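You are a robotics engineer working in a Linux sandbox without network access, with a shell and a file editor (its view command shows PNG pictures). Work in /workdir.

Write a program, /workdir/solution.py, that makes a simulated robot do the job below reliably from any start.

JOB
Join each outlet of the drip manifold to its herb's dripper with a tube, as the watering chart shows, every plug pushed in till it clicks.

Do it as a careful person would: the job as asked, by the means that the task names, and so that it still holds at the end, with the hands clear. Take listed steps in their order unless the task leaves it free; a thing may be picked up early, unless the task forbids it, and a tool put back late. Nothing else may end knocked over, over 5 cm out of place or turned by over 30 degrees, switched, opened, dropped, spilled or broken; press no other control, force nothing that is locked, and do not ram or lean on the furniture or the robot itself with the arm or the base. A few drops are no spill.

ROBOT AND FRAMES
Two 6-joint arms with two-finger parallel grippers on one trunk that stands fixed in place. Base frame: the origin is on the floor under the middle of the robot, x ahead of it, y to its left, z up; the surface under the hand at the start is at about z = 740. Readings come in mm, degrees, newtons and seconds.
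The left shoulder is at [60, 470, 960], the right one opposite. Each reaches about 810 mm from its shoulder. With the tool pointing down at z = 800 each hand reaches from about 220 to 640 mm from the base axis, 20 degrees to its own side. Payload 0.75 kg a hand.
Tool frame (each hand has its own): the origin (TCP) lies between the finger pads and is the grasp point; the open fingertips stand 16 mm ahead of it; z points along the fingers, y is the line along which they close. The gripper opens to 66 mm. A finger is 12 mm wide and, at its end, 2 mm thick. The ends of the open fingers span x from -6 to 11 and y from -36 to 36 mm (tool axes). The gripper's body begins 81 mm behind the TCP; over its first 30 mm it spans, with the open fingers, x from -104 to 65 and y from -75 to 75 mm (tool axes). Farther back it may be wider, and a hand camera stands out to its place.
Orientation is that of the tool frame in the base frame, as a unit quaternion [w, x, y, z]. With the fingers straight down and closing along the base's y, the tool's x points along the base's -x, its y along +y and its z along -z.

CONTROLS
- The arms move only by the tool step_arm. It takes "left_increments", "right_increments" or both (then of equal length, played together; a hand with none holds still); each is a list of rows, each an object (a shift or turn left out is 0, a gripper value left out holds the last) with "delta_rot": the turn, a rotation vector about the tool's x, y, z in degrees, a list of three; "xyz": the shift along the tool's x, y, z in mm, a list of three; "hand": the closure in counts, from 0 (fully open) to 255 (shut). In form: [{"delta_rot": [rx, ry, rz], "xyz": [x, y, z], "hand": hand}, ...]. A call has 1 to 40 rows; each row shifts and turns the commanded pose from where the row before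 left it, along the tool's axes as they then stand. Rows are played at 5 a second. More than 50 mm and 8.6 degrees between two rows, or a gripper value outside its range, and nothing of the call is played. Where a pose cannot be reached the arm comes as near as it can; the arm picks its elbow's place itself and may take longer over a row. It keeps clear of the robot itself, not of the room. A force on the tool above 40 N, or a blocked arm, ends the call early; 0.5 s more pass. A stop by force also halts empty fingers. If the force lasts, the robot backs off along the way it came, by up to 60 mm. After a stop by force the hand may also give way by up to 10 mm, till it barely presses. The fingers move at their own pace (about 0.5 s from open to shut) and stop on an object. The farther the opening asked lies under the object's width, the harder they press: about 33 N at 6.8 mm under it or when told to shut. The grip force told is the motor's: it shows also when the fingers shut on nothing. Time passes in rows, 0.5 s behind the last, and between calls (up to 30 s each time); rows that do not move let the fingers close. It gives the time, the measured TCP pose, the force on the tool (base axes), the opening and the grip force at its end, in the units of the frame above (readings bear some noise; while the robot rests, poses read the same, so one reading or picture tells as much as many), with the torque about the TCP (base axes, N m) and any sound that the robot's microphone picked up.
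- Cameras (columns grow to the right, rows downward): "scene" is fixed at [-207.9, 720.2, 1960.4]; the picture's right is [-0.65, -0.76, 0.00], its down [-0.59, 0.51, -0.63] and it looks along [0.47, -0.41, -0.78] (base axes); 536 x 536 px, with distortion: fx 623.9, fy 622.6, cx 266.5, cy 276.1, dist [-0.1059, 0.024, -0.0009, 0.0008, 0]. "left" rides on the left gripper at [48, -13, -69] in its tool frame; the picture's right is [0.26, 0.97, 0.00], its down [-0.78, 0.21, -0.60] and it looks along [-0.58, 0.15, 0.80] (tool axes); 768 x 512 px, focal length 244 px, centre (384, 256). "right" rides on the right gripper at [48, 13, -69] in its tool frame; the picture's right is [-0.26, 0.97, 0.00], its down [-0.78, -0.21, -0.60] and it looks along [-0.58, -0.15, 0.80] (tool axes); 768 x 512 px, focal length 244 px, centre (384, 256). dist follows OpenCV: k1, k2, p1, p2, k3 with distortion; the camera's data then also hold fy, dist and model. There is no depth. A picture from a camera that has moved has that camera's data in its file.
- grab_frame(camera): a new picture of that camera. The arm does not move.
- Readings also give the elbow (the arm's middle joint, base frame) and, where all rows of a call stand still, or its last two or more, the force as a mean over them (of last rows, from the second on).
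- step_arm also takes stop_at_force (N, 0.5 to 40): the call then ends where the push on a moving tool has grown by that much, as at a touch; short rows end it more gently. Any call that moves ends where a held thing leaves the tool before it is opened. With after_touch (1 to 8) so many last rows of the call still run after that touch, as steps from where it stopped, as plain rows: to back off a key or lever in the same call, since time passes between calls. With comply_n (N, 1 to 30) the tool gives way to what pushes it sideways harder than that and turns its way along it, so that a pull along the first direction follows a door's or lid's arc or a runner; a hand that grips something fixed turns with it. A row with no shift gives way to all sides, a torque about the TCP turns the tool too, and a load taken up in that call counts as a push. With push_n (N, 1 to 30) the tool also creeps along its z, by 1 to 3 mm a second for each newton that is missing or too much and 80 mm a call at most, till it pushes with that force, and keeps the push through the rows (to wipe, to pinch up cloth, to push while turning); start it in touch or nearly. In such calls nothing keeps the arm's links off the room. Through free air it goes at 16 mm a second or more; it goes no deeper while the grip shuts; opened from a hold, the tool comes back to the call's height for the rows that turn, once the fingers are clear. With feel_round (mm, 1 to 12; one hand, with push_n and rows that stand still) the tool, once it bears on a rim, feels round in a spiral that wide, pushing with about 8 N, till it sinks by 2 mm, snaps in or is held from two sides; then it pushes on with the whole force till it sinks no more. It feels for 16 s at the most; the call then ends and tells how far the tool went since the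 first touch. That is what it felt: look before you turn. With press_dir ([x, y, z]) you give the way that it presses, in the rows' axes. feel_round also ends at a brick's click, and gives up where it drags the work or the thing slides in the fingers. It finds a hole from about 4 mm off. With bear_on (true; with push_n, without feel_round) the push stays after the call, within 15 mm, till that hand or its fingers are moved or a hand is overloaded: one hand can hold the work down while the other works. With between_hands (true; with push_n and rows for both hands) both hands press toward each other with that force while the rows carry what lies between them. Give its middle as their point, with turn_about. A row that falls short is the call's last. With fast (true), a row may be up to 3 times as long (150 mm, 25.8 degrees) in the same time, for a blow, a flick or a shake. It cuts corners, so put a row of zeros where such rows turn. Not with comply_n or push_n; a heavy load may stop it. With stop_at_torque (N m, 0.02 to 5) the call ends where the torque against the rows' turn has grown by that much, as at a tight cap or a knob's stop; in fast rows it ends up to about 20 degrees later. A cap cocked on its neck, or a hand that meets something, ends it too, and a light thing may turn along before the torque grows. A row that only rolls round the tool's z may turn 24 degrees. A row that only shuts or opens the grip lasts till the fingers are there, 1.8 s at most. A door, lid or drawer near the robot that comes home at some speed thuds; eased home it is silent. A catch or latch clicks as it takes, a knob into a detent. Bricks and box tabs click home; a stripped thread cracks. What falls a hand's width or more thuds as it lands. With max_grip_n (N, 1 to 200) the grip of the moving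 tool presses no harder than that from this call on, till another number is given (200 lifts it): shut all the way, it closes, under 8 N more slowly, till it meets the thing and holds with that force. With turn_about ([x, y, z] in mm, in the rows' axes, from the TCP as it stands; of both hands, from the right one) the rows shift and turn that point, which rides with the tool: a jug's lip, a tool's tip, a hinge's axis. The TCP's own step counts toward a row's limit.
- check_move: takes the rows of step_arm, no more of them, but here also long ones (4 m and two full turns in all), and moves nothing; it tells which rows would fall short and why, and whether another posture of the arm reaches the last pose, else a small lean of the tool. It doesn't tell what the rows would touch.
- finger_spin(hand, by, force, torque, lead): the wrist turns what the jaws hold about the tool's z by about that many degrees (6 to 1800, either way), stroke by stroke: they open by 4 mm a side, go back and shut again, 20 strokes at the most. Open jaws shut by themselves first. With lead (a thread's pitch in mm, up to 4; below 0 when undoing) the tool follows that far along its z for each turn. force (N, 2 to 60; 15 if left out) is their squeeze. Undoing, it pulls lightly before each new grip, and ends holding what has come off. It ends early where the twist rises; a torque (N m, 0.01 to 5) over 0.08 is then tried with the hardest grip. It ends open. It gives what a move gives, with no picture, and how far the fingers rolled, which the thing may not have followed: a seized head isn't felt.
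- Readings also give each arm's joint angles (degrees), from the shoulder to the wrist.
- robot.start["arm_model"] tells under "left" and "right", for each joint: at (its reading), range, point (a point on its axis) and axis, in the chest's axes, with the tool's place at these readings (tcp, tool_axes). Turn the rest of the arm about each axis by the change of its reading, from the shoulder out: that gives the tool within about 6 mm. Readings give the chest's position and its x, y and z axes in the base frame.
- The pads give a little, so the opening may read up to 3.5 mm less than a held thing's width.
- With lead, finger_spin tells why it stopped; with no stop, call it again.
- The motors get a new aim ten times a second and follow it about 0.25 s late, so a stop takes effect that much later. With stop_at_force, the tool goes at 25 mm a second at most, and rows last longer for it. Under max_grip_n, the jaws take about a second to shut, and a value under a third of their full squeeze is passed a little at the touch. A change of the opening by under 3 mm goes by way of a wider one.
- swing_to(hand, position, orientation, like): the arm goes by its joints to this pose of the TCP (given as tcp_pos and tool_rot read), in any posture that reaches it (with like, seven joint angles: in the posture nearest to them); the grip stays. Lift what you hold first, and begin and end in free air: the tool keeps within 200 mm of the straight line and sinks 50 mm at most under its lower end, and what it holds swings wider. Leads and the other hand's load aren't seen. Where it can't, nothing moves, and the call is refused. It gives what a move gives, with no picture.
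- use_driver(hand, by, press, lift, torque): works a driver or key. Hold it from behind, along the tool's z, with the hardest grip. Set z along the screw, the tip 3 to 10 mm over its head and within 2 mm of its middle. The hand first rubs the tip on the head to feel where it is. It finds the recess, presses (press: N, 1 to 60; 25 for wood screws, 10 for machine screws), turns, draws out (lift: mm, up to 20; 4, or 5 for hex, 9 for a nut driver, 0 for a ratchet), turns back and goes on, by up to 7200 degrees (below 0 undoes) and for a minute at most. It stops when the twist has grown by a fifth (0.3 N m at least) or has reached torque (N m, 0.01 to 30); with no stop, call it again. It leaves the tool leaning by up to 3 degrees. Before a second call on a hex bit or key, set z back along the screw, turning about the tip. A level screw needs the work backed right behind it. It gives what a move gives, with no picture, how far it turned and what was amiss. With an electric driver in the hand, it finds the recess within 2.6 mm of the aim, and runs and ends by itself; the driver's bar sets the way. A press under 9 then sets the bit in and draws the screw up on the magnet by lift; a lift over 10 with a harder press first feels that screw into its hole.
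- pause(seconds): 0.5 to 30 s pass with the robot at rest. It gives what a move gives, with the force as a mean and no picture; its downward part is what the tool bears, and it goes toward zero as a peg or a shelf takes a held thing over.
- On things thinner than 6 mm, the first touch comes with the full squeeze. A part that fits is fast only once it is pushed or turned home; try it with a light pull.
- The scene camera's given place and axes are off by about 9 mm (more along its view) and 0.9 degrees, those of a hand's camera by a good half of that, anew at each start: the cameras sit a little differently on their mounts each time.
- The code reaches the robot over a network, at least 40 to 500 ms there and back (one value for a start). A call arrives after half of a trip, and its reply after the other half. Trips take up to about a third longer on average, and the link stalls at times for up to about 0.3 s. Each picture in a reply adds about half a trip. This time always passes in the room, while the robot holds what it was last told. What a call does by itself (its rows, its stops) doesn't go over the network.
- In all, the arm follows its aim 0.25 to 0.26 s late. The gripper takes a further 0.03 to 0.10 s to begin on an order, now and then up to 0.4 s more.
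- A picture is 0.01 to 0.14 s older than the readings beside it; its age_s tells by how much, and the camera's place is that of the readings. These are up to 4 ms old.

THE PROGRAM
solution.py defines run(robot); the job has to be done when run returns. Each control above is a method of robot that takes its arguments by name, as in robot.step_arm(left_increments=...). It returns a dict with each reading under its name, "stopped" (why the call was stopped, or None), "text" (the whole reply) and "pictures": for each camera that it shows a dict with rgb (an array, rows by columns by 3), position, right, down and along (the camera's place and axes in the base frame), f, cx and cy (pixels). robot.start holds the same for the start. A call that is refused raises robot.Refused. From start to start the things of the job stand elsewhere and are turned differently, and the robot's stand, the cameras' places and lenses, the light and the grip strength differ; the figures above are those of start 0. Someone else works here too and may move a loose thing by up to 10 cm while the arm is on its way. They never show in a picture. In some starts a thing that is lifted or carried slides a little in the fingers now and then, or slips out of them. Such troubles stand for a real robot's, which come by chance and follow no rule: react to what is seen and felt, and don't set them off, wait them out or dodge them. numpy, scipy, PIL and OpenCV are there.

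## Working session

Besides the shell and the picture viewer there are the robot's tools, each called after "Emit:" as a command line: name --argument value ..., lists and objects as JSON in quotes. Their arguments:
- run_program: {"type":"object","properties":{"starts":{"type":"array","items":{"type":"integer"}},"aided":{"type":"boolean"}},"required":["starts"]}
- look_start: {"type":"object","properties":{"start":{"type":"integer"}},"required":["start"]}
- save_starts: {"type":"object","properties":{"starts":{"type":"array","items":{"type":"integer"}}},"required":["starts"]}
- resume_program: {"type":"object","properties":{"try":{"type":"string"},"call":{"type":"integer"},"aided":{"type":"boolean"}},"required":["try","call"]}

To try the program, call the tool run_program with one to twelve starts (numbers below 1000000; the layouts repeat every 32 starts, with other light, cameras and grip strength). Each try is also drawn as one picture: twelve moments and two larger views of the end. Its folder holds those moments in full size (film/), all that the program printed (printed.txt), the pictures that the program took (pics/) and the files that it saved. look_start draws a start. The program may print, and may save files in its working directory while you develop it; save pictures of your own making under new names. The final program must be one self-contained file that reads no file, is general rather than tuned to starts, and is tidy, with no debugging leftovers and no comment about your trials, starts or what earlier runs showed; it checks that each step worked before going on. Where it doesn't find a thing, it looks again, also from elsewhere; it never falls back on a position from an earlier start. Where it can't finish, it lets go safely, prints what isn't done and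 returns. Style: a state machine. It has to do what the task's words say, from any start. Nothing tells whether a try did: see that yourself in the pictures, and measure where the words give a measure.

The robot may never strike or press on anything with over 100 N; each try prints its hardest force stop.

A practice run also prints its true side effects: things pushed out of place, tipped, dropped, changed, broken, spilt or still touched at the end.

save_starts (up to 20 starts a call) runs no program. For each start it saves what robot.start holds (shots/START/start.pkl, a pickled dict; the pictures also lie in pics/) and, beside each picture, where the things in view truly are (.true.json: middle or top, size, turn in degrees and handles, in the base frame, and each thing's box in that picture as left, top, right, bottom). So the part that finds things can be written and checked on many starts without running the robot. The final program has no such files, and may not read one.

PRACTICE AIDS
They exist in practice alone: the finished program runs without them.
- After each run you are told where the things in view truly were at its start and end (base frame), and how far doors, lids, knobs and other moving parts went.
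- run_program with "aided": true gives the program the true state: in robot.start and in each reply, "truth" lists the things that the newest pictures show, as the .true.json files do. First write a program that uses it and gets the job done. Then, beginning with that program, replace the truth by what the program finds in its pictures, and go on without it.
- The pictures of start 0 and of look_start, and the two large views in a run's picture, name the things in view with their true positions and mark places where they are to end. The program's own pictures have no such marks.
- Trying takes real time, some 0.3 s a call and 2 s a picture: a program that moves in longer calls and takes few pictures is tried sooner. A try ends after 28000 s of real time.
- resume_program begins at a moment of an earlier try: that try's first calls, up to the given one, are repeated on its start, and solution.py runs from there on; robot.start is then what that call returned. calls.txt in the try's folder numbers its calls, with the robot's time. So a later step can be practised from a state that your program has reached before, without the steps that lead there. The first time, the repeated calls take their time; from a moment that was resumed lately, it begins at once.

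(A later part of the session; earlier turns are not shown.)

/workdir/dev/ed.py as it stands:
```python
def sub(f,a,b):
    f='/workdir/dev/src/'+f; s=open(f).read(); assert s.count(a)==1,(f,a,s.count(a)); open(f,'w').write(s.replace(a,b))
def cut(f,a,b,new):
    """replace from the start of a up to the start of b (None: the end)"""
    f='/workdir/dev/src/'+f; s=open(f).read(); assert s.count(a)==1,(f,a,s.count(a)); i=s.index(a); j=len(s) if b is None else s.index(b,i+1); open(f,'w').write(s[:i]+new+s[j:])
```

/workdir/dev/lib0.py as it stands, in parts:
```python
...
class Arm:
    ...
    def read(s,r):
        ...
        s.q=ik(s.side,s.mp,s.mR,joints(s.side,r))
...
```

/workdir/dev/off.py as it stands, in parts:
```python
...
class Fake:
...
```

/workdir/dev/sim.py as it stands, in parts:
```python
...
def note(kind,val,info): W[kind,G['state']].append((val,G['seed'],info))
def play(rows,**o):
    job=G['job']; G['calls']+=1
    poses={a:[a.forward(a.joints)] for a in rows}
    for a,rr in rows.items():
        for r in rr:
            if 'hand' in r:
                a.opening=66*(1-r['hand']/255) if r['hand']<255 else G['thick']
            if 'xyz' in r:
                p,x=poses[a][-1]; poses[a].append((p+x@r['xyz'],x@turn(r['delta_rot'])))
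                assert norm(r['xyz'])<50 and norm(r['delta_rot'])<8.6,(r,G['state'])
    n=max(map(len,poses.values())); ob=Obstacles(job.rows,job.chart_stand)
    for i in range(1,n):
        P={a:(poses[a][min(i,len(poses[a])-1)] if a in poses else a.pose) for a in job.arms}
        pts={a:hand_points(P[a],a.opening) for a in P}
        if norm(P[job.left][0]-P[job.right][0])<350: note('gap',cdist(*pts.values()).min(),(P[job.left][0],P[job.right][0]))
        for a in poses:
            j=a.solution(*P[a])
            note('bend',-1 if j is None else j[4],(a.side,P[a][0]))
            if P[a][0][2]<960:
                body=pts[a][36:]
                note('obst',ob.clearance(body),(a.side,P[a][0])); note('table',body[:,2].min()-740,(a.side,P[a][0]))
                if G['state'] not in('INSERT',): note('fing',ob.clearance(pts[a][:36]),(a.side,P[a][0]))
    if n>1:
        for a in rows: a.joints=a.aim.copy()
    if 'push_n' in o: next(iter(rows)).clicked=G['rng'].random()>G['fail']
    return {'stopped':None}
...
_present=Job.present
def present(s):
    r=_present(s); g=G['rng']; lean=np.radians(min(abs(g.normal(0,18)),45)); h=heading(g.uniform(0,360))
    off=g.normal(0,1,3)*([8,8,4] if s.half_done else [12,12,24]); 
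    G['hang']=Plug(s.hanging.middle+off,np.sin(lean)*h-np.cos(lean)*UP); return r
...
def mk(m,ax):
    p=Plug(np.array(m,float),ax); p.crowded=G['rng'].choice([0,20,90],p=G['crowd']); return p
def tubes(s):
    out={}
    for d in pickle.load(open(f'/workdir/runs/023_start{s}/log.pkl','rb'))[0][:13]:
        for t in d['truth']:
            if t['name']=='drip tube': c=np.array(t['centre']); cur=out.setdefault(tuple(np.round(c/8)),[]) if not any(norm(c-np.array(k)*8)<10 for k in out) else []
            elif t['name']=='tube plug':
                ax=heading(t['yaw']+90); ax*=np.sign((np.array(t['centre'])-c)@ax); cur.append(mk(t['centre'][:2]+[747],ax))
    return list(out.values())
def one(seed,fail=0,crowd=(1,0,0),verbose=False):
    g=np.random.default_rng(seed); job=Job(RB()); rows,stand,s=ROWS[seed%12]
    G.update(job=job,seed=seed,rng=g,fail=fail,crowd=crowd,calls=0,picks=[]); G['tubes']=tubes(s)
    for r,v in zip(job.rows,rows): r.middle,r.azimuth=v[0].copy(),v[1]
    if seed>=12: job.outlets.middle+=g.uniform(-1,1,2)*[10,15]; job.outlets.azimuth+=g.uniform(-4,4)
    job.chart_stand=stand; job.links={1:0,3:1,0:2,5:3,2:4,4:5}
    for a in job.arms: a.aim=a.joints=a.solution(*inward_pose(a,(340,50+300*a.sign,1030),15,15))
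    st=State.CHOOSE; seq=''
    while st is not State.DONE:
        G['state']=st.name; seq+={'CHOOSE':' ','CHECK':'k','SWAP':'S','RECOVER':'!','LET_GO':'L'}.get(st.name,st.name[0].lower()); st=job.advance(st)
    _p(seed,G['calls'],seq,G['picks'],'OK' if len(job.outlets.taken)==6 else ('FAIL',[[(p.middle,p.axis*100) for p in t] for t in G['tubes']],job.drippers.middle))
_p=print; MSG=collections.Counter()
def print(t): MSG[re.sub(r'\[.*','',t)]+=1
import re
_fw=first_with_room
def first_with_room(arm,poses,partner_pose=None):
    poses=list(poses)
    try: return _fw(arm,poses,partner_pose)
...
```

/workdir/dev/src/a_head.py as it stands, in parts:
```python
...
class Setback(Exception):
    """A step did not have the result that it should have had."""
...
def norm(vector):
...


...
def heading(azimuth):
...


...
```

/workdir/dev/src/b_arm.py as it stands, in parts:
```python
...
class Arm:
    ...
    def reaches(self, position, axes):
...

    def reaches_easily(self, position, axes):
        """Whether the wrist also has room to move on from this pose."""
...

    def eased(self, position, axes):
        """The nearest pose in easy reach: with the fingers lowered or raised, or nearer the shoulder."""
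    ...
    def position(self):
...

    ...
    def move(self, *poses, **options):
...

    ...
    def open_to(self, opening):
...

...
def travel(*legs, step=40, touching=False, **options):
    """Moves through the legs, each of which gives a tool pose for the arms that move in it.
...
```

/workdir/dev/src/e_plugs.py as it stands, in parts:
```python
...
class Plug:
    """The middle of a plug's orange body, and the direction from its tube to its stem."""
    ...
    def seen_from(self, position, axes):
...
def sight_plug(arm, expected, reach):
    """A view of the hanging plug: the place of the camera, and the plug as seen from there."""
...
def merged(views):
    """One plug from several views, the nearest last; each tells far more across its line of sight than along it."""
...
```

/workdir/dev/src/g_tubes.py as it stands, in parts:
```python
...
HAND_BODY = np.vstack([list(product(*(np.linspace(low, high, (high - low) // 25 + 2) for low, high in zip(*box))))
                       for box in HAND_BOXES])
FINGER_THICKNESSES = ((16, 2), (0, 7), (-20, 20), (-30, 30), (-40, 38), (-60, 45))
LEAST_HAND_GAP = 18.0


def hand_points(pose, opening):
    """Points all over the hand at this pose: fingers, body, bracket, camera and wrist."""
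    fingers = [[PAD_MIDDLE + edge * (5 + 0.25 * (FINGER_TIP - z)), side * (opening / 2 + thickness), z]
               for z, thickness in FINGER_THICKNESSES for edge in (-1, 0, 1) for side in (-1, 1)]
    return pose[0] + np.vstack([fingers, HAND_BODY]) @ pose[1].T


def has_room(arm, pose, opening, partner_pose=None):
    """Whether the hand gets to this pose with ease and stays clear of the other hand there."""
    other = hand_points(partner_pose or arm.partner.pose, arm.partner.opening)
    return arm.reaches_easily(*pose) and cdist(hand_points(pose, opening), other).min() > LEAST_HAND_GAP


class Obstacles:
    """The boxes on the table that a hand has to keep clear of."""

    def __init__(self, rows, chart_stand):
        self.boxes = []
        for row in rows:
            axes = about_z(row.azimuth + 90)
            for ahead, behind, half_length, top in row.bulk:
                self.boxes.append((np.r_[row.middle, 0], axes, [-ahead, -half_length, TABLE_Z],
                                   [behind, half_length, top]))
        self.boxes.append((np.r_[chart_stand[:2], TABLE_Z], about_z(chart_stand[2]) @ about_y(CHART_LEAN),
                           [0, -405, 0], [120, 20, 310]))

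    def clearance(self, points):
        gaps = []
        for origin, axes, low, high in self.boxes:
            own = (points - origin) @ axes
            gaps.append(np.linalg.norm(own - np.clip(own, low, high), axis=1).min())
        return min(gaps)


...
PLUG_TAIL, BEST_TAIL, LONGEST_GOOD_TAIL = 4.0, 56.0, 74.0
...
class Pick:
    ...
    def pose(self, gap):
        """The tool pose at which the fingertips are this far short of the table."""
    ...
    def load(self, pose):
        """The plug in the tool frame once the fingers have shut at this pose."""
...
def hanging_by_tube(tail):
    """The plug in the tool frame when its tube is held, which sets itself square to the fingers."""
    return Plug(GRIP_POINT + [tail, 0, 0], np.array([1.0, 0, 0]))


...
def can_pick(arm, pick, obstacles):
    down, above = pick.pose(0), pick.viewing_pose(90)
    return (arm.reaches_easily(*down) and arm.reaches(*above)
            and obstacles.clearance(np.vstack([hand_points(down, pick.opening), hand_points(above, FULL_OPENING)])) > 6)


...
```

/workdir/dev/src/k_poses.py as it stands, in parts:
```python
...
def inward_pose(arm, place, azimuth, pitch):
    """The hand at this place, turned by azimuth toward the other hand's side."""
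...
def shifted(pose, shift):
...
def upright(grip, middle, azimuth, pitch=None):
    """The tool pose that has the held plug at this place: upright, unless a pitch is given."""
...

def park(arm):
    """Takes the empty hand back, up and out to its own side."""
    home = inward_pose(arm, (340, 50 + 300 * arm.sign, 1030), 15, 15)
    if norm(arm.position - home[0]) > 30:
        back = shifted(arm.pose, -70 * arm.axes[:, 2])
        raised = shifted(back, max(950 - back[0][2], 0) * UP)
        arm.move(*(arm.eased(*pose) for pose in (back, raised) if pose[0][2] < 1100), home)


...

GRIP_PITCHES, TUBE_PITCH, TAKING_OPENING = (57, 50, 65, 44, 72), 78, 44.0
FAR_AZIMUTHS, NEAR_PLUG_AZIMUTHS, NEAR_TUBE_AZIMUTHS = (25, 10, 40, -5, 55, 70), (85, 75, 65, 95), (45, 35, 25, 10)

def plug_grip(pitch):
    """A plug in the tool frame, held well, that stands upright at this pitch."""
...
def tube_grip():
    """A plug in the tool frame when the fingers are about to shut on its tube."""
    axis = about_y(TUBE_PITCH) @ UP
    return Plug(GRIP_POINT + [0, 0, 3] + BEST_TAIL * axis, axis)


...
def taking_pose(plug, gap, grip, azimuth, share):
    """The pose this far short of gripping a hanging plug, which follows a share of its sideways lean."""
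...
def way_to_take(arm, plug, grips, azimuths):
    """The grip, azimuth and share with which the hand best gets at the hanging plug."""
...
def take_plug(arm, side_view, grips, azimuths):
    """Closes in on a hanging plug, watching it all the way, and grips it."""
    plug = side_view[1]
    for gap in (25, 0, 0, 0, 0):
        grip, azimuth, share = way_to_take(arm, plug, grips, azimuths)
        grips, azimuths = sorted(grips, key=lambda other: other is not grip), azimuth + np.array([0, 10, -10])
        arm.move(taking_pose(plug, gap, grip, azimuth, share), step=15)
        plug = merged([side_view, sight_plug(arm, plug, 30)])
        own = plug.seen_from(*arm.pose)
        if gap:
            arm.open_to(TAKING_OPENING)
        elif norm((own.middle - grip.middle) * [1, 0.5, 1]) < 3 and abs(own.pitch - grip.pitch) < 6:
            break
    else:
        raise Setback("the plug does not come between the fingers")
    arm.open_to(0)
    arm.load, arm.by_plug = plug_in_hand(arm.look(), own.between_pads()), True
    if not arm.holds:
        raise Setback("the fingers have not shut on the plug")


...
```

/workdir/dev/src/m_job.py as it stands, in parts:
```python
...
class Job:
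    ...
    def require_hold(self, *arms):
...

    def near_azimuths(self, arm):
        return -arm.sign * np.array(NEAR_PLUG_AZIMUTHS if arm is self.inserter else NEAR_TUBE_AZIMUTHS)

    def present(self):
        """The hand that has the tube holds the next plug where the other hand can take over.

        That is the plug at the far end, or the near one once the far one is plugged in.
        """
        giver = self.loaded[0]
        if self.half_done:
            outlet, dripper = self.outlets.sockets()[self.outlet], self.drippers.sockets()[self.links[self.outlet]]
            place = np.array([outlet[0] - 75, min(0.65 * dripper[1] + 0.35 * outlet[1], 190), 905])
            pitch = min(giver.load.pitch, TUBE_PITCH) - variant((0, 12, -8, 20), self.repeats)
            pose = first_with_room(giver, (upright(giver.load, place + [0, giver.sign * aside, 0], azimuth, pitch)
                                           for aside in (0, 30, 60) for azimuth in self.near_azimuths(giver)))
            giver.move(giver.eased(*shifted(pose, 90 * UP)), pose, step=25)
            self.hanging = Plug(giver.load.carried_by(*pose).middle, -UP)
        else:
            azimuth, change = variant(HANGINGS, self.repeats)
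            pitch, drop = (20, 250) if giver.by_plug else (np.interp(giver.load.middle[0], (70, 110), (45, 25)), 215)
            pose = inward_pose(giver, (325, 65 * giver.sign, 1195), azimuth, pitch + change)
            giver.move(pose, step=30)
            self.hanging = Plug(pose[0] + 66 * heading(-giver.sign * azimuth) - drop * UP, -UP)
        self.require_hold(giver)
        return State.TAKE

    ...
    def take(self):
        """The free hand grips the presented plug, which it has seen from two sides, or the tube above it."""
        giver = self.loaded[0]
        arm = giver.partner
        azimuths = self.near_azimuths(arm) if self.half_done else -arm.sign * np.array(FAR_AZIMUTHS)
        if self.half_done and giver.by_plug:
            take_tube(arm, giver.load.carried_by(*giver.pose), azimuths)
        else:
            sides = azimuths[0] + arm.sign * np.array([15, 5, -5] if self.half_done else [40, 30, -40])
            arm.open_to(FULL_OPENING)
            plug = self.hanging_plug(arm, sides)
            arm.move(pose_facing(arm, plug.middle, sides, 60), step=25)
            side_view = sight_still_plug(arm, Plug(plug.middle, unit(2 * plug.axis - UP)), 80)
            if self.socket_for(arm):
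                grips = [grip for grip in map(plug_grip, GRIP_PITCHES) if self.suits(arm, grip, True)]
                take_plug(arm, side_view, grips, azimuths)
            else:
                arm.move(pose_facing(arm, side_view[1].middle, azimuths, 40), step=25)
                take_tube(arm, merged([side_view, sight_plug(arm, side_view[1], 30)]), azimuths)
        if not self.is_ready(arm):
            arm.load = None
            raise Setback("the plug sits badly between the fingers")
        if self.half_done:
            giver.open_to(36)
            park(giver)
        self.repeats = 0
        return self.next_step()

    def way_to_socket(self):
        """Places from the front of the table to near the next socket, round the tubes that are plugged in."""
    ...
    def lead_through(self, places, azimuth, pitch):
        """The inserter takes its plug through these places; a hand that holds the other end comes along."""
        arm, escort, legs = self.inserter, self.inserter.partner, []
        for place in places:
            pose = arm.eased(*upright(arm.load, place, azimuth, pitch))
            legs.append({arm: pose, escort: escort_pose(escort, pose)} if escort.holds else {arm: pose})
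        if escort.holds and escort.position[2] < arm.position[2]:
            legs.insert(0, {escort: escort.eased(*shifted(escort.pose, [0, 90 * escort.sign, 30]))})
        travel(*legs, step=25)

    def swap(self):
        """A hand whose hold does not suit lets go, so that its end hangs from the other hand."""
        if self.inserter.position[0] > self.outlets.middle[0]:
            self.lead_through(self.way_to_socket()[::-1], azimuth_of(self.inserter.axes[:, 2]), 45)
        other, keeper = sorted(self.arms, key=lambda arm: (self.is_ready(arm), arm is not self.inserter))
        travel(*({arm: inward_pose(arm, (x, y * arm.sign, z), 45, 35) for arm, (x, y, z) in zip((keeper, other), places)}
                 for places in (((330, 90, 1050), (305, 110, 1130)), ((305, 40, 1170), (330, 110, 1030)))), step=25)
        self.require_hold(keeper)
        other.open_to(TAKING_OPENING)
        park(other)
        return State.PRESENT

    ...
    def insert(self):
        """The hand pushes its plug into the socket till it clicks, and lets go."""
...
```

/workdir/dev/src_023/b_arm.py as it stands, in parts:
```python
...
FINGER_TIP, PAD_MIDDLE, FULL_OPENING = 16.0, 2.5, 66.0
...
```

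```bash
cd /workdir/dev; cat > a10.py <<'EOF'
exec(open('off.py').read())
np.set_printoptions(precision=0,suppress=True)
j=Job(Fake(pickle.load(open('/workdir/shots/0/start.pkl','rb')))); L,R=j.arms
print('giver reach: rows az, cols (y: pitch list)')
for y in (-30,40,110,150,190):
  for x in (330,395):
    print(y,x,' | '.join(f'p{p}:'+','.join(str(az) for az in (15,25,35,45,55,65,75,85,95) if R.reaches_easily(*upright(hanging_by_tube(56),np.array([x,y,905.]),az,p))) for p in (70,78,88)))
print('taker')
for y in (-30,40,110,150,190):
  for x in (330,395):
    print(y,x,' | '.join(f'p{p}:'+','.join(str(az) for az in (25,35,45,55,65,75,85,95) if L.reaches_easily(*upright(plug_grip(p),np.array([x,y,905.]),-az))) for p in (44,57,70)))
for gp in (70,78,88):
  for tp in (44,57,70):
    row=[]
    for between in (110,130,150,170):
        a=hand_points(upright(hanging_by_tube(50),np.zeros(3),0,gp),3); b=hand_points(upright(plug_grip(tp),np.zeros(3),-between),44)
        d=cdist(a,b); far=cdist(a[36:],b[36:]); i,k=np.unravel_index(far.argmin(),far.shape); row.append(f'{d.min():.0f}/{far.min():.0f}@z{a[36+i][2]:.0f}')
    print(gp,tp,row)
EOF
python a10.py
```

```text
giver reach: rows az, cols (y: pitch list)
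-30 330 p70:15,25,35,45,75,85,95 | p78:15,25,35,75,85,95 | p88:15,25,35,85,95
-30 395 p70:15,25,35,65,75,85,95 | p78:15,25,35,75,85,95 | p88:15,25,75,85,95
40 330 p70:15,25,35,45,75,85,95 | p78:15,25,35,45,85,95 | p88:15,25,35,85,95
40 395 p70:15,25,35,45,65,75,85,95 | p78:15,25,35,75,85,95 | p88:15,25,35,75,85,95
110 330 p70:15,25,35,45,55,75,85,95 | p78:15,25,35,45,85,95 | p88:15,25,35,45,85,95
110 395 p70:15,25,35,45,75,85,95 | p78:15,25,35,45,75,85,95 | p88:15,25,35,85,95
150 330 p70:15,25,35,45,55,85,95 | p78:15,25,35,45,55,85,95 | p88:15,25,35,45,85,95
150 395 p70:25,35,45,75,85,95 | p78:15,25,35,45,75,85,95 | p88:15,25,35,45,85,95
190 330 p70:35,45,55,85,95 | p78:25,35,45,55,75,85,95 | p88:25,35,45,85,95
190 395 p70:35,45,75,85 | p78:35,45,75,85,95 | p88:25,35,45,75,85,95
taker
-30 330 p44:25,35,45,55,65,75,85,95 | p57:25,35,45,75,85,95 | p70:25,35,45,75,85,95
-30 395 p44:25,35,45,55,65,75,85,95 | p57:25,35,75,85,95 | p70:25,35,75,85,95
40 330 p44:25,35,45,75,85,95 | p57:25,35,45,65,75,85,95 | p70:25,35,75,85,95
40 395 p44:25,35,45,65,75,85,95 | p57:25,35,65,75,85,95 | p70:25,35,75,85,95
110 330 p44:25,35,75,85,95 | p57:25,35,65,75,85,95 | p70:25,35,75,85,95
110 395 p44:25,35,65,75,85,95 | p57:25,35,55,65,75,85,95 | p70:25,65,75,85,95
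150 330 p44:25,35,65,75,85,95 | p57:25,35,65,75,85,95 | p70:25,35,65,75,85,95
150 395 p44:25,65,75,85,95 | p57:25,35,55,65,75,85,95 | p70:25,65,75,85,95
190 330 p44:25,65,75,85,95 | p57:25,35,55,65,75,85,95 | p70:25,65,75,85,95
190 395 p44:25,55,65,75,85,95 | p57:25,55,65,75,85,95 | p70:25,55,65,75,85,95
70 44 ['5/5@z147', '5/5@z183', '4/4@z147', '10/10@z147']
70 57 ['5/5@z147', '12/15@z147', '21/26@z147', '27/38@z165']
70 70 ['6/6@z64', '20/38@z86', '27/55@z165', '29/69@z165']
78 44 ['6/8@z78', '5/16@z140', '16/19@z140', '25/29@z159']
78 57 ['7/11@z78', '12/29@z78', '22/44@z159', '28/57@z159']
78 70 ['9/16@z78', '18/44@z78', '26/74@z159', '29/89@z159']
88 44 ['4/12@z90', '6/31@z90', '20/42@z147', '28/51@z147']
88 57 ['6/21@z67', '11/42@z67', '24/69@z147', '29/83@z147']
88 70 ['4/21@z67', '17/53@z67', '24/85@z67', '30/114@z147']
```

```bash
cd /workdir/dev; python - <<'EOF'
exec(open('/workdir/dev/ed.py').read())
sub('k_poses.py','FAR_AZIMUTHS, NEAR_PLUG_AZIMUTHS, NEAR_TUBE_AZIMUTHS = (25, 10, 40, -5, 55, 70), (85, 75, 65, 95), (45, 35, 25, 10)','FAR_AZIMUTHS, NEAR_AZIMUTHS = np.array([25, 10, 40, -5, 55, 70]), np.array([85, 78, 92, 70])')
cut('m_job.py','    def near_azimuths','    def present','')
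sub('m_job.py','for azimuth in self.near_azimuths(giver)','for azimuth in -giver.sign * NEAR_AZIMUTHS')
sub('m_job.py','azimuths = self.near_azimuths(arm) if self.half_done else -arm.sign * np.array(FAR_AZIMUTHS)','azimuths = -arm.sign * (NEAR_AZIMUTHS if self.half_done else FAR_AZIMUTHS)')
sub('m_job.py','outlet[0] - 75, min','outlet[0] - 80, min')
sub('m_job.py','''            park(giver)
        self.repeats = 0
''','''            park(giver)
        else:
            arm.move(arm.eased(*shifted(arm.pose, [0, 60 * arm.sign, 0])), step=25)
        self.repeats = 0
''')
sub('m_job.py','''        if escort.holds and escort.position[2] < arm.position[2]:
            legs.insert(0, {escort: escort.eased(*shifted(escort.pose, [0, 90 * escort.sign, 30]))})
''','')
s=open('sim.py').read()
a=s.index('def tubes(s):'); b=s.index('def one(')
s=s[:a]+'''def tubes(s):
    out={}
    for d in pickle.load(open(f'/workdir/runs/023_start{s}/log.pkl','rb'))[0][:13]:
        for t in d['truth']:
            if t['name']=='drip tube': c=np.array(t['centre']); cur=out.setdefault(next((k for k in out if norm(c-k)<6),tuple(c)),[])
            elif t['name']=='tube plug' and all(norm(p.middle-t['centre'])>6 for p in cur):
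                ax=heading(t['yaw']+90); ax*=np.sign((np.array(t['centre'])-c)@ax); cur.append(mk(t['centre'][:2]+[747],ax))
    return list(out.values())
'''+s[b:]
open('sim.py','w').write(s)
EOF
V=1 python sim.py 0 12 0 "(1,0,0)" | sed 's/f!f!f!f!L//g; s/array//g' | cut -c1-260| head -70
```

```text
0 290  fptcici fptcici fptSptcici fptciptci fptciptci fptciptci k ['l4/65', 'l4/65', 'l44/90', 'r56/90', 'r56/90', 'r56/90'] OK
1 281  fptcici fptcici fptcici fptciptci fptciptci fptciptci k ['l4/65', 'l4/65', 'l4/75', 'r56/90', 'r56/90', 'r56/90'] OK
2 276  fptcici fptcici fptcici fptciptci fptciptci fptciptci k ['l4/65', 'l4/65', 'l4/70', 'r56/90', 'r56/90', 'r56/90'] OK
3 645  fptcici fptcici fptcici fptciptci fptciptci f!f!f!fL k ['l4/65', 'l4/65', 'l4/65', 'r56/90', 'r56/90'] ('FAIL', [[]], ([541.,  92.]))
4 278  fptcici fptcici fptcici fptciptci fptciptci fptciptci k ['l4/65', 'l4/65', 'l4/65', 'r56/90', 'r56/90', 'r52/90'] OK
5 way left [ 345.  -15. 1008.] [-14.  31. -94.] partner [ 325.  -65. 1195.] 75 3
    -25 [-71.  25.  74.  40.  60. -55.] 4
    -10 [-74.  32.  64.  47.  74. -67.] 4
    -40 [-66.  20.  79.  27.  49. -36.] 4
    5 [-75.  42.  49.  52.  90. -74.] 6
    -55 [-62.  18.  82.   9.  43. -10.] 6
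    -70 [-57.  19.  81. -13.  44.  19.] 10
5 670  fptcici fptcici fptSptcici fpt!ptciptci fptciptci f!f!f!fL k ['l4/65', 'l4/65', 'l4/90', 'r56/90', 'r52/90'] ('FAIL', [[]], ([511.,  86.]))
6 650  fptcici fptcici fptcici fptciptci fptciptci f!f!f!fL k ['l4/65', 'l4/65', 'l4/75', 'r56/90', 'r56/90'] ('FAIL', [[]], ([509.,  60.]))
7 645  fptcici fptcici fptcici fptciptci fptciptci f!f!f!fL k ['l4/65', 'l4/65', 'l4/65', 'r56/90', 'r56/90'] ('FAIL', [[]], ([531., 122.]))
8 659  fptcici fptcici fptSptcici fptciptci fptciptci f!f!f!fL k ['l4/65', 'l4/75', 'l56/90', 'r56/90', 'r56/90'] ('FAIL', [[]], ([576.,  55.]))
9 276  fptcici fptcici fptcici fptciptci fptciptci fptciptci k ['l4/65', 'l4/65', 'l4/70', 'r56/90', 'r56/90', 'r56/90'] OK
10 290  fptcici fptcici fptSptcici fptciptci fptciptci fptciptci k ['l4/65', 'l4/65', 'l4/105', 'r56/90', 'r56/90', 'r56/90'] OK
11 way left [373. 116. 902.] [  3.  10. -99.] partner [365. 134. 963.] 85 5
    -85 [-34.  15. 117. -77.  37. 113.] 9
    -78 [-37.  13. 120. -85.  30. 114.] 11
    -92 [-33.  17. 113. -72.  44. 112.] 9
    -70 [-40.  11. 123. -97.  22. 119.] 10
11 292  fptcici fptcici fptcici fptcipt!ptci fptciptci fptciptci k ['l4/65', 'l4/65', 'l4/75', 'r56/90', 'r56/90', 'r52/90'] OK
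('fing', 'FETCH') 4 seeds; worst 2 (5, ('right', ([ 472., -139.,  756.])))
('gap', 'CARRY') 2 seeds; worst 5 (10, (([ 307.,    6., 1064.]), ([ 326., -100., 1088.])))
('gap', 'TAKE') 11 seeds; worst 3 (2, (([336., 213., 906.]), ([341., 198., 963.])))
('obst', 'FETCH') 7 seeds; worst 4 (2, ('right', ([ 432., -122.,  755.])))
('obst', 'INSERT') 12 seeds; worst 0 (0, ('right', ([543.,  24., 878.])))
('table', 'FETCH') 1 seeds; worst 10 (5, ('right', ([ 472., -139.,  756.])))
100 FETCH: no tube is found that can be gripped
2 TAKE: the left hand does not get at the hanging plug
```

```bash
cd /workdir/dev; python - <<'EOF'
exec(open('/workdir/dev/ed.py').read())
cut('g_tubes.py','FINGER_THICKNESSES','class Obstacles','''FINGER_THICKNESSES = ((16, 2), (0, 7), (-20, 20), (-30, 30), (-40, 38), (-60, 45))
LEAST_HAND_GAP, LEAST_FINGER_GAP = 18.0, 5.0


def hand_points(pose, opening):
    """Points all over the hand at this pose: body, bracket, camera and wrist, then the fingers."""
    fingers = [[PAD_MIDDLE + edge * (5 + 0.25 * (FINGER_TIP - z)), side * (opening / 2 + outward * thickness), z]
               for z, thickness in FINGER_THICKNESSES for edge, side, outward in product((-1, 1), (-1, 1), (0, 0.5, 1))]
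    return pose[0] + np.vstack([HAND_BODY, fingers]) @ pose[1].T


def has_room(arm, pose, opening, partner_pose=None):
    """Whether the hand gets to this pose with ease and stays clear of the other hand there."""
    if not arm.reaches_easily(*pose):
        return False
    gaps = cdist(hand_points(pose, opening), hand_points(partner_pose or arm.partner.pose, arm.partner.opening))
    gaps[len(HAND_BODY):, len(HAND_BODY):] += LEAST_HAND_GAP - LEAST_FINGER_GAP
    return gaps.min() > LEAST_HAND_GAP


''')
sub('g_tubes.py','Plug(GRIP_POINT + [tail, 0, 0], np.array([1.0, 0, 0]))','Plug(np.array([PAD_MIDDLE + tail, 0, FINGER_TIP - 5]), np.array([1.0, 0, 0]))')
sub('k_poses.py','(57, 50, 65, 44, 72), 78,','(57, 50, 65, 44, 72), 85,')
sub('k_poses.py','GRIP_POINT + [0, 0, 3] + BEST_TAIL','GRIP_POINT + [0, 0, 3] + BEST_TAIL')
s=open('sim.py').read()
s=s.replace("body=pts[a][36:]","body=pts[a][:len(HAND_BODY)]").replace("ob.clearance(pts[a][:36])","ob.clearance(pts[a][len(HAND_BODY):])")
s=s.replace("note('gap',cdist(*pts.values()).min(),","d=cdist(*pts.values()); d[len(HAND_BODY):,len(HAND_BODY):]+=13; note('gap',d.min(),")
s=s.replace("    return list(out.values())","    for k,t in out.items():\n        if not t and os.environ.get('V'): _p(s,'no plugs',k,len(out))\n    return [t for t in out.values() if t]+[[mk([330,-330,747],heading(180))] for t in out.values() if not t]")
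s=s.replace("[8,8,4]","[6,6,3]")
open('sim.py','w').write(s)
EOF
V=1 python sim.py 0 12 0 "(1,0,0)" | sed 's/f!f!f!f!L//g; s/array//g' | cut -c1-260| head -70
```

```text
0 290  fptcici fptcici fptSptcici fptciptci fptciptci fptciptci k ['l4/65', 'l4/65', 'l44/90', 'r56/90', 'r56/90', 'r56/90'] OK
1 281  fptcici fptcici fptcici fptciptci fptciptci fptciptci k ['l4/65', 'l4/65', 'l4/75', 'r56/90', 'r56/90', 'r56/90'] OK
2 276  fptcici fptcici fptcici fptciptci fptciptci fptciptci k ['l4/65', 'l4/65', 'l4/70', 'r56/90', 'r56/90', 'r56/90'] OK
3 645  fptcici fptcici fptcici fptciptci fptciptci f!f!f!fL k ['l4/65', 'l4/65', 'l4/65', 'r56/90', 'r56/90'] ('FAIL', [[]], ([541.,  92.]))
4 278  fptcici fptcici fptcici fptciptci fptciptci fptciptci k ['l4/65', 'l4/65', 'l4/65', 'r56/90', 'r56/90', 'r52/90'] OK
5 way left [ 345.  -15. 1008.] [-14.  31. -94.] partner [ 325.  -65. 1195.] 75 3
    -25 [-71.  25.  74.  40.  60. -55.] 4
    -10 [-74.  32.  64.  47.  74. -67.] 4
    -40 [-66.  20.  79.  27.  49. -36.] 4
    5 [-75.  42.  49.  52.  90. -74.] 6
    -55 [-62.  18.  82.   9.  43. -10.] 6
    -70 [-57.  19.  81. -13.  44.  19.] 10
5 670  fptcici fptcici fptSptcici fpt!ptciptci fptciptci f!f!f!fL k ['l4/65', 'l4/65', 'l4/90', 'r56/90', 'r52/90'] ('FAIL', [[]], ([511.,  86.]))
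6 650  fptcici fptcici fptcici fptciptci fptciptci f!f!f!fL k ['l4/65', 'l4/65', 'l4/75', 'r56/90', 'r56/90'] ('FAIL', [[]], ([509.,  60.]))
7 645  fptcici fptcici fptcici fptciptci fptciptci f!f!f!fL k ['l4/65', 'l4/65', 'l4/65', 'r56/90', 'r56/90'] ('FAIL', [[]], ([531., 122.]))
8 659  fptcici fptcici fptSptcici fptciptci fptciptci f!f!f!fL k ['l4/65', 'l4/75', 'l56/90', 'r56/90', 'r56/90'] ('FAIL', [[]], ([576.,  55.]))
9 276  fptcici fptcici fptcici fptciptci fptciptci fptciptci k ['l4/65', 'l4/65', 'l4/70', 'r56/90', 'r56/90', 'r56/90'] OK
10 290  fptcici fptcici fptSptcici fptciptci fptciptci fptciptci k ['l4/65', 'l4/65', 'l4/105', 'r56/90', 'r56/90', 'r56/90'] OK
11 way left [373. 116. 902.] [  3.  10. -99.] partner [365. 134. 963.] 85 5
    -85 [-34.  15. 117. -77.  37. 113.] 9
    -78 [-37.  13. 120. -85.  30. 114.] 11
    -92 [-33.  17. 113. -72.  44. 112.] 9
    -70 [-40.  11. 123. -97.  22. 119.] 10
11 292  fptcici fptcici fptcici fptcipt!ptci fptciptci fptciptci k ['l4/65', 'l4/65', 'l4/75', 'r56/90', 'r56/90', 'r52/90'] OK
('fing', 'FETCH') 4 seeds; worst 2 (5, ('right', ([ 472., -139.,  756.])))
('gap', 'CARRY') 2 seeds; worst 5 (10, (([ 307.,    6., 1064.]), ([ 326., -100., 1088.])))
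('gap', 'TAKE') 11 seeds; worst 3 (2, (([336., 213., 906.]), ([341., 198., 963.])))
('obst', 'FETCH') 7 seeds; worst 4 (2, ('right', ([ 432., -122.,  755.])))
('obst', 'INSERT') 12 seeds; worst 0 (0, ('right', ([543.,  24., 878.])))
('table', 'FETCH') 1 seeds; worst 10 (5, ('right', ([ 472., -139.,  756.])))
100 FETCH: no tube is found that can be gripped
2 TAKE: the left hand does not get at the hanging plugTraceback (most recent call last):
  File "<stdin>", line 2, in <module>
  File "<string>", line 5, in cut
AssertionError: ('/workdir/dev/src/g_tubes.py', 'FINGER_THICKNESSES', 2)
```

```bash
cd /workdir/dev; python - <<'EOF'
exec(open('/workdir/dev/ed.py').read())
cut('g_tubes.py','LEAST_HAND_GAP = 18.0','class Obstacles','''LEAST_HAND_GAP, LEAST_FINGER_GAP = 18.0, 5.0


def hand_points(pose, opening):
    """Points all over the hand at this pose: body, bracket, camera and wrist, then the fingers."""
    fingers = [[PAD_MIDDLE + edge * (5 + 0.25 * (FINGER_TIP - z)), side * (opening / 2 + outward * thickness), z]
               for z, thickness in FINGER_THICKNESSES for edge, side, outward in product((-1, 1), (-1, 1), (0, 0.5, 1))]
    return pose[0] + np.vstack([HAND_BODY, fingers]) @ pose[1].T


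def has_room(arm, pose, opening, partner_pose=None):
    """Whether the hand gets to this pose with ease and stays clear of the other hand there."""
    if not arm.reaches_easily(*pose):
        return False
    gaps = cdist(hand_points(pose, opening), hand_points(partner_pose or arm.partner.pose, arm.partner.opening))
    gaps[len(HAND_BODY):, len(HAND_BODY):] += LEAST_HAND_GAP - LEAST_FINGER_GAP
    return gaps.min() > LEAST_HAND_GAP


''')
sub('g_tubes.py','Plug(GRIP_POINT + [tail, 0, 0], np.array([1.0, 0, 0]))','Plug(np.array([PAD_MIDDLE + tail, 0, FINGER_TIP - 5]), np.array([1.0, 0, 0]))')
sub('k_poses.py','(57, 50, 65, 44, 72), 78,','(57, 50, 65, 44, 72), 85,')
s=open('sim.py').read()
s=s.replace("body=pts[a][36:]","body=pts[a][:len(HAND_BODY)]").replace("ob.clearance(pts[a][:36])","ob.clearance(pts[a][len(HAND_BODY):])")
s=s.replace("note('gap',cdist(*pts.values()).min(),","d=cdist(*pts.values()); d[len(HAND_BODY):,len(HAND_BODY):]+=13; note('gap',d.min(),")
s=s.replace("    return list(out.values())","    for k,t in out.items():\n        if not t and os.environ.get('V'): _p(s,'no plugs',np.array(k),len(out))\n    return [t for t in out.values() if t]+[[mk([330,-330,747],heading(180))] for t in out.values() if not t]")
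s=s.replace("[8,8,4]","[6,6,3]").replace("gap=25","gap=16")
open('sim.py','w').write(s)
EOF
V=1 python sim.py 0 12 0 "(1,0,0)" | sed 's/f!f!f!f!L//g; s/array//g' | cut -c1-260| head -70
```

```text
0 290  fptcici fptcici fptSptcici fptciptci fptciptci fptciptci k ['l4/65', 'l4/65', 'l44/90', 'r56/90', 'r56/90', 'r56/90'] OK
1 281  fptcici fptcici fptcici fptciptci fptciptci fptciptci k ['l4/65', 'l4/65', 'l4/75', 'r56/90', 'r56/90', 'r56/90'] OK
2 276  fptcici fptcici fptcici fptciptci fptciptci fptciptci k ['l4/65', 'l4/65', 'l4/70', 'r56/90', 'r56/90', 'r56/90'] OK
3 no plugs [ 550. -315.  743.] 6
3 276  fptcici fptcici fptcici fptciptci fptciptci fptciptci k ['l4/65', 'l4/65', 'l4/65', 'r56/90', 'r56/90', 'r56/90'] OK
4 278  fptcici fptcici fptcici fptciptci fptciptci fptciptci k ['l4/65', 'l4/65', 'l4/65', 'r56/90', 'r56/90', 'r52/90'] OK
6 no plugs [ 513. -385.  743.] 6
5 295  fptcici fptcici fptSptcici fptciptci fptciptci fptciptci k ['l4/65', 'l4/65', 'l4/90', 'r56/90', 'r56/90', 'r48/90'] OK
7 no plugs [ 608. -370.  743.] 6
6 281  fptcici fptcici fptcici fptciptci fptciptci fptciptci k ['l4/65', 'l4/65', 'l4/75', 'r56/90', 'r56/90', 'r56/90'] OK
8 no plugs [ 456. -317.  743.] 6
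7 276  fptcici fptcici fptcici fptciptci fptciptci fptciptci k ['l4/65', 'l4/65', 'l4/65', 'r56/90', 'r56/90', 'r56/90'] OK
9 no plugs [ 550. -403.  743.] 6
8 290  fptcici fptcici fptSptcici fptciptci fptciptci fptciptci k ['l4/65', 'l4/75', 'l56/90', 'r56/90', 'r56/90', 'r56/90'] OK
9 276  fptcici fptcici fptcici fptciptci fptciptci fptciptci k ['l4/65', 'l4/65', 'l4/70', 'r56/90', 'r56/90', 'r56/90'] OK
10 290  fptcici fptcici fptSptcici fptciptci fptciptci fptciptci k ['l4/65', 'l4/65', 'l4/105', 'r56/90', 'r56/90', 'r56/90'] OK
11 286  fptcici fptcici fptcici fptciptci fptciptci fptciptci k ['l4/65', 'l4/65', 'l4/75', 'r56/90', 'r56/90', 'r52/90'] OK
('fing', 'FETCH') 4 seeds; worst 6 (5, ('right', ([ 468., -141.,  756.])))
('gap', 'CARRY') 2 seeds; worst 5 (10, (([ 307.,    6., 1064.]), ([ 326., -100., 1088.])))
('gap', 'TAKE') 2 seeds; worst 4 (2, (([ 328.,  -22., 1018.]), ([ 325.,  -65., 1195.])))
('obst', 'FETCH') 7 seeds; worst 4 (2, ('right', ([ 432., -122.,  755.])))
('obst', 'INSERT') 12 seeds; worst 0 (0, ('right', ([543.,  24., 878.])))
('table', 'FETCH') 1 seeds; worst 10 (5, ('right', ([ 468., -141.,  756.])))
```

```bash
cd /workdir/dev; python - <<'EOF'
exec(open('/workdir/dev/ed.py').read())
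sub('k_poses.py','def park(arm):','''def side_by_side(lower, upper):
    """A leg that ends with both hands before the manifold, where they can pass each other."""
    return {lower: inward_pose(lower, (330, 105 * lower.sign, 1030), 45, 35),
            upper: inward_pose(upper, (310, 75 * upper.sign, 1170), 45, 35)}


def park(arm):''')
cut('m_job.py','        travel(*({arm: inward_pose(arm, (x, y * arm.sign, z), 45, 35)','        self.require_hold(keeper)','''        travel(side_by_side(keeper, other), side_by_side(other, keeper), step=25)
''')
sub('m_job.py','''        travel(*legs, step=25)
''','''        if escort.holds and escort.position[2] < arm.position[2]:
            legs.insert(0, side_by_side(arm, escort))
        travel(*legs, step=25)
''')
sub('m_job.py','(70, 110), (45, 25)), 215)','(70, 110), (40, 20)), 220)')
EOF
(V=1 python sim.py 12 36 0.45 "(.5,.3,.2)" | sed 's/f!f!f!f!L//g; s/array//g' | cut -c1-230 > /tmp/s1.txt) & (python sim.py 36 60 0.1 "(.3,.3,.4)" | sed 's/f!f!f!f!L//g; s/array//g' | cut -c1-230 > /tmp/s2.txt); wait; grep -v "OK$" /tmp/s1.txt | head -50; grep -v "OK$" /tmp/s2.txt; grep "OK$" /tmp/s2.txt | head -5
```

```text
3 no plugs [ 550. -315.  743.] 6
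16 657  fptcici fptcici fptcici fptciptci fptci!ciptci f!f!f!fL k ['l4/65', 'l4/65', 'l4/65', 'r56/90', 'r52/90'] ('FAIL', [[(([402., -23., 747.]), ([-87., -48.,  -0.])), (([420., -56., 747.]), ([-87., -48.,  -0.]))]], ([511., 123
6 no plugs [ 513. -385.  743.] 6
7 no plugs [ 608. -370.  743.] 6
8 no plugs [ 456. -317.  743.] 6
9 no plugs [ 550. -403.  743.] 6
3 no plugs [ 550. -315.  743.] 6
28 698  fptci!ci!cici fptcici!ci fptSptcici fptciptci fptci!ciptci f!f!f!fL k ['l4/65', 'l4/65', 'l116/90', 'r56/90', 'r56/90'] ('FAIL', [[(([402., -23., 747.]), ([-87., -48.,  -0.])), (([420., -56., 747.]), ([-87., -48.,  -0.]))]
6 no plugs [ 513. -385.  743.] 6
7 no plugs [ 608. -370.  743.] 6
8 no plugs [ 456. -317.  743.] 6
9 no plugs [ 550. -403.  743.] 6
('fing', 'CARRY') 1 seeds; worst 7 (35, ('left', ([533., 195., 892.])))
('fing', 'FETCH') 9 seeds; worst 4 (21, ('left', ([472., 359., 786.])))
('gap', 'CARRY') 3 seeds; worst 7 (35, (([ 330.,   84., 1108.]), ([ 309.,  -56., 1077.])))
('gap', 'TAKE') 2 seeds; worst 1 (31, (([ 330.,    3., 1029.]), ([ 325.,  -65., 1195.])))
('obst', 'CARRY') 3 seeds; worst 5 (17, ('right', ([502.,  30., 886.])))
('obst', 'FETCH') 15 seeds; worst 4 (14, ('right', ([ 432., -122.,  755.])))
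('obst', 'INSERT') 24 seeds; worst 0 (12, ('right', ([543.,  24., 878.])))
('table', 'FETCH') 2 seeds; worst 10 (17, ('right', ([ 468., -141.,  756.])))
65 INSERT: the plug has not clicked
40 FETCH: no tube is found that can be gripped
53 696  fptcici fptSptcici fptSptci!cici fptciptci fptSptciptci f!f!f!fL k ['l4/65', 'l52/90', 'l4/90', 'r56/90', 'r116/90'] ('FAIL', [[(([ 435., -166.,  747.]), ([-84., -54.,  -0.])), (([ 456., -198.,  747.]), ([-84., -54.,  -0.]
('fing', 'FETCH') 8 seeds; worst 4 (45, ('left', ([472., 359., 786.])))
('gap', 'TAKE') 6 seeds; worst 2 (49, (([ 325.,   65., 1195.]), ([ 317.,   22., 1034.])))
('obst', 'FETCH') 14 seeds; worst 4 (50, ('right', ([ 432., -122.,  755.])))
('obst', 'INSERT') 24 seeds; worst 0 (36, ('right', ([543.,  24., 878.])))
('table', 'FETCH') 2 seeds; worst 10 (41, ('right', ([ 468., -141.,  756.])))
20 FETCH: no tube is found that can be gripped
3 INSERT: the plug has not clicked
1 FETCH: the left arm does not reach 
1 TAKE: the left hand does not get at the hanging plug
36 319  fptSptcici fptSptcici fptSptcici fptciptci fptciptci fptciptci k ['l56/90', 'l56/90', 'l44/90', 'r56/90', 'r56/90', 'r56/90'] OK
37 319  fptcici fptSptcici fptSptcici fptciptci fptciptci fptSptciptci k ['l4/65', 'l56/90', 'l116/90', 'r56/90', 'r56/90', 'r116/90'] OK
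38 306  fptcici fptcici f!fptSptcici fptciptci fptciptci fptciptci k ['l4/65', 'l4/65', 'l116/90', 'r56/90', 'r56/90', 'r64/90'] OK
39 342  fptcici fptSptcici fptSptcici fptciptci fptSptciptci fptSptci!ciptci k ['l4/65', 'l56/90', 'l56/90', 'r56/90', 'r116/90', 'r116/90'] OK
40 319  fptcici fptSptcici fptSptcici fptciptci fptciptci fptSptciptci k ['l4/65', 'l116/90', 'l116/90', 'r56/90', 'r52/90', 'r116/90'] OK
```

```bash
cd /workdir/dev; python - <<'EOF'
exec(open('/workdir/dev/ed.py').read())
sub('k_poses.py','(330, 105 * lower.sign','(330, 125 * lower.sign')
sub('k_poses.py','(310, 75 * upper.sign','(310, 95 * upper.sign')
cut('k_poses.py','    plug = side_view[1]\n','    else:\n        raise Setback("the plug does not come between','''    plug = side_view[1]
    for gaps in ((60, 25), (0,), (0,), (0,), (0,)):
        grip, azimuth, share = way_to_take(arm, plug, grips, azimuths)
        grips, azimuths = sorted(grips, key=lambda other: other is not grip), azimuth + np.array([0, 10, -10])
        arm.move(*(arm.eased(*taking_pose(plug, gap, grip, azimuth, share)) for gap in gaps), step=15)
        plug = merged([side_view, sight_plug(arm, plug, 30)])
        own = plug.seen_from(*arm.pose)
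        if gaps[-1]:
            arm.open_to(TAKING_OPENING)
        elif norm((own.middle - grip.middle) * [1, 0.5, 1]) < 3 and abs(own.pitch - grip.pitch) < 6:
            break
''')
sub('g_tubes.py','arm.reaches_easily(*down) and arm.reaches(*above)','arm.reaches_easily(*down) and arm.reaches(*above) and arm.reaches(*pick.pose(40))')
EOF
(V=1 python sim.py 12 36 0.6 "(.5,.3,.2)" | sed 's/f!f!f!f!L//g; s/array//g' | cut -c1-230 > /tmp/s1.txt) & (python sim.py 36 60 0.1 "(.3,.3,.4)" | sed 's/f!f!f!f!L//g; s/array//g' | cut -c1-230 > /tmp/s2.txt); wait; grep -v "OK$\|no plugs" /tmp/s1.txt | head -50; grep -v "OK$" /tmp/s2.txt; grep '!S\|!p' /tmp/s1.txt | head -5
```

```text
16 689  fptcici!ci!ci fptcici fptcici!ci fptciptci!ci fptciptci f!f!f!fL k ['l4/65', 'l4/65', 'l4/65', 'r56/90', 'r52/90'] ('FAIL', [[(([402., -23., 747.]), ([-87., -48.,  -0.])), (([420., -56., 747.]), ([-87., -48.,  -0.]))]], ([
26 way right [ 362.   12. 1049.] [ 27. -26. -93.] partner [ 325.   65. 1195.] -75 3
    25 [ 74.  20.  85. -72.  53.  77.] 9
    10 [ 76.  28.  76. -75.  69.  85.] 9
    40 [ 69.  15.  90. -62.  38.  59.] 9
    -5 [ 78.  38.  62. -76.  84.  89.] 6
    55 [ 64.  12.  91. -36.  28.  25.] 9
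    70 [ 58.  13.  87.   0.  31. -19.] 10
28 699  fptci!ci!cici fptcici!ci!ci fptSptcici fptciptci fptciptci f!f!f!fL k ['l4/65', 'l4/65', 'l116/90', 'r56/90', 'r56/90'] ('FAIL', [[(([402., -23., 747.]), ([-87., -48.,  -0.])), (([420., -56., 747.]), ([-87., -48.,  -0.]))]
('fing', 'CARRY') 9 seeds; worst 6 (20, ('left', ([589., 178., 891.])))
('fing', 'FETCH') 9 seeds; worst 4 (21, ('left', ([472., 359., 786.])))
('gap', 'TAKE') 3 seeds; worst 0 (31, (([ 318.,   14., 1033.]), ([ 325.,  -65., 1195.])))
('obst', 'CARRY') 3 seeds; worst 5 (17, ('right', ([502.,  30., 886.])))
('obst', 'FETCH') 15 seeds; worst 4 (14, ('right', ([ 432., -122.,  755.])))
('obst', 'INSERT') 24 seeds; worst 0 (12, ('right', ([543.,  24., 878.])))
('table', 'FETCH') 2 seeds; worst 10 (17, ('right', ([ 468., -141.,  756.])))
128 INSERT: the plug has not clicked
40 FETCH: no tube is found that can be gripped
1 TAKE: the right hand does not get at the hanging plug
53 696  fptcici fptSptcici fptSptci!cici fptciptci fptSptciptci f!f!f!fL k ['l4/65', 'l52/90', 'l4/90', 'r56/90', 'r116/90'] ('FAIL', [[(([ 435., -166.,  747.]), ([-84., -54.,  -0.])), (([ 456., -198.,  747.]), ([-84., -54.,  -0.]
('fing', 'FETCH') 8 seeds; worst 4 (45, ('left', ([472., 359., 786.])))
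('gap', 'TAKE') 6 seeds; worst 1 (49, (([ 325.,   65., 1195.]), ([ 309.,   21., 1034.])))
('obst', 'FETCH') 14 seeds; worst 4 (50, ('right', ([ 432., -122.,  755.])))
('obst', 'INSERT') 24 seeds; worst 0 (36, ('right', ([543.,  24., 878.])))
('table', 'FETCH') 2 seeds; worst 10 (41, ('right', ([ 468., -141.,  756.])))
20 FETCH: no tube is found that can be gripped
3 INSERT: the plug has not clicked
1 FETCH: the left arm does not reach 
1 TAKE: the left hand does not get at the hanging plug
17 423  fptci!ci!cici fptcici!ci fptSptci!cici fptci!ci!ci!ciptci!ci fptci!ci!ci!ci!Sptciptci fptciptci k ['l4/65', 'l4/65', 'l4/105', 'r56/90', 'r56/90', 'r48/90'] OK
26 336  fptcici fptcici!ci!ci fpt!ptSptcici fptciptci fptci!ci!ciptci fptciptci k ['l4/65', 'l4/75', 'l56/90', 'r56/90', 'r56/90', 'r56/90'] OK
34 446  fptcici fptcici!ci!ci!ci!ptptci fptSptcici!ci!ci!ci fptciptci!ci!ci fptciptci!ci!ci fptSptciptci!ci k ['l4/65', 'l4/65', 'l4/105', 'r56/90', 'r56/90', 'r116/90'] OK
```

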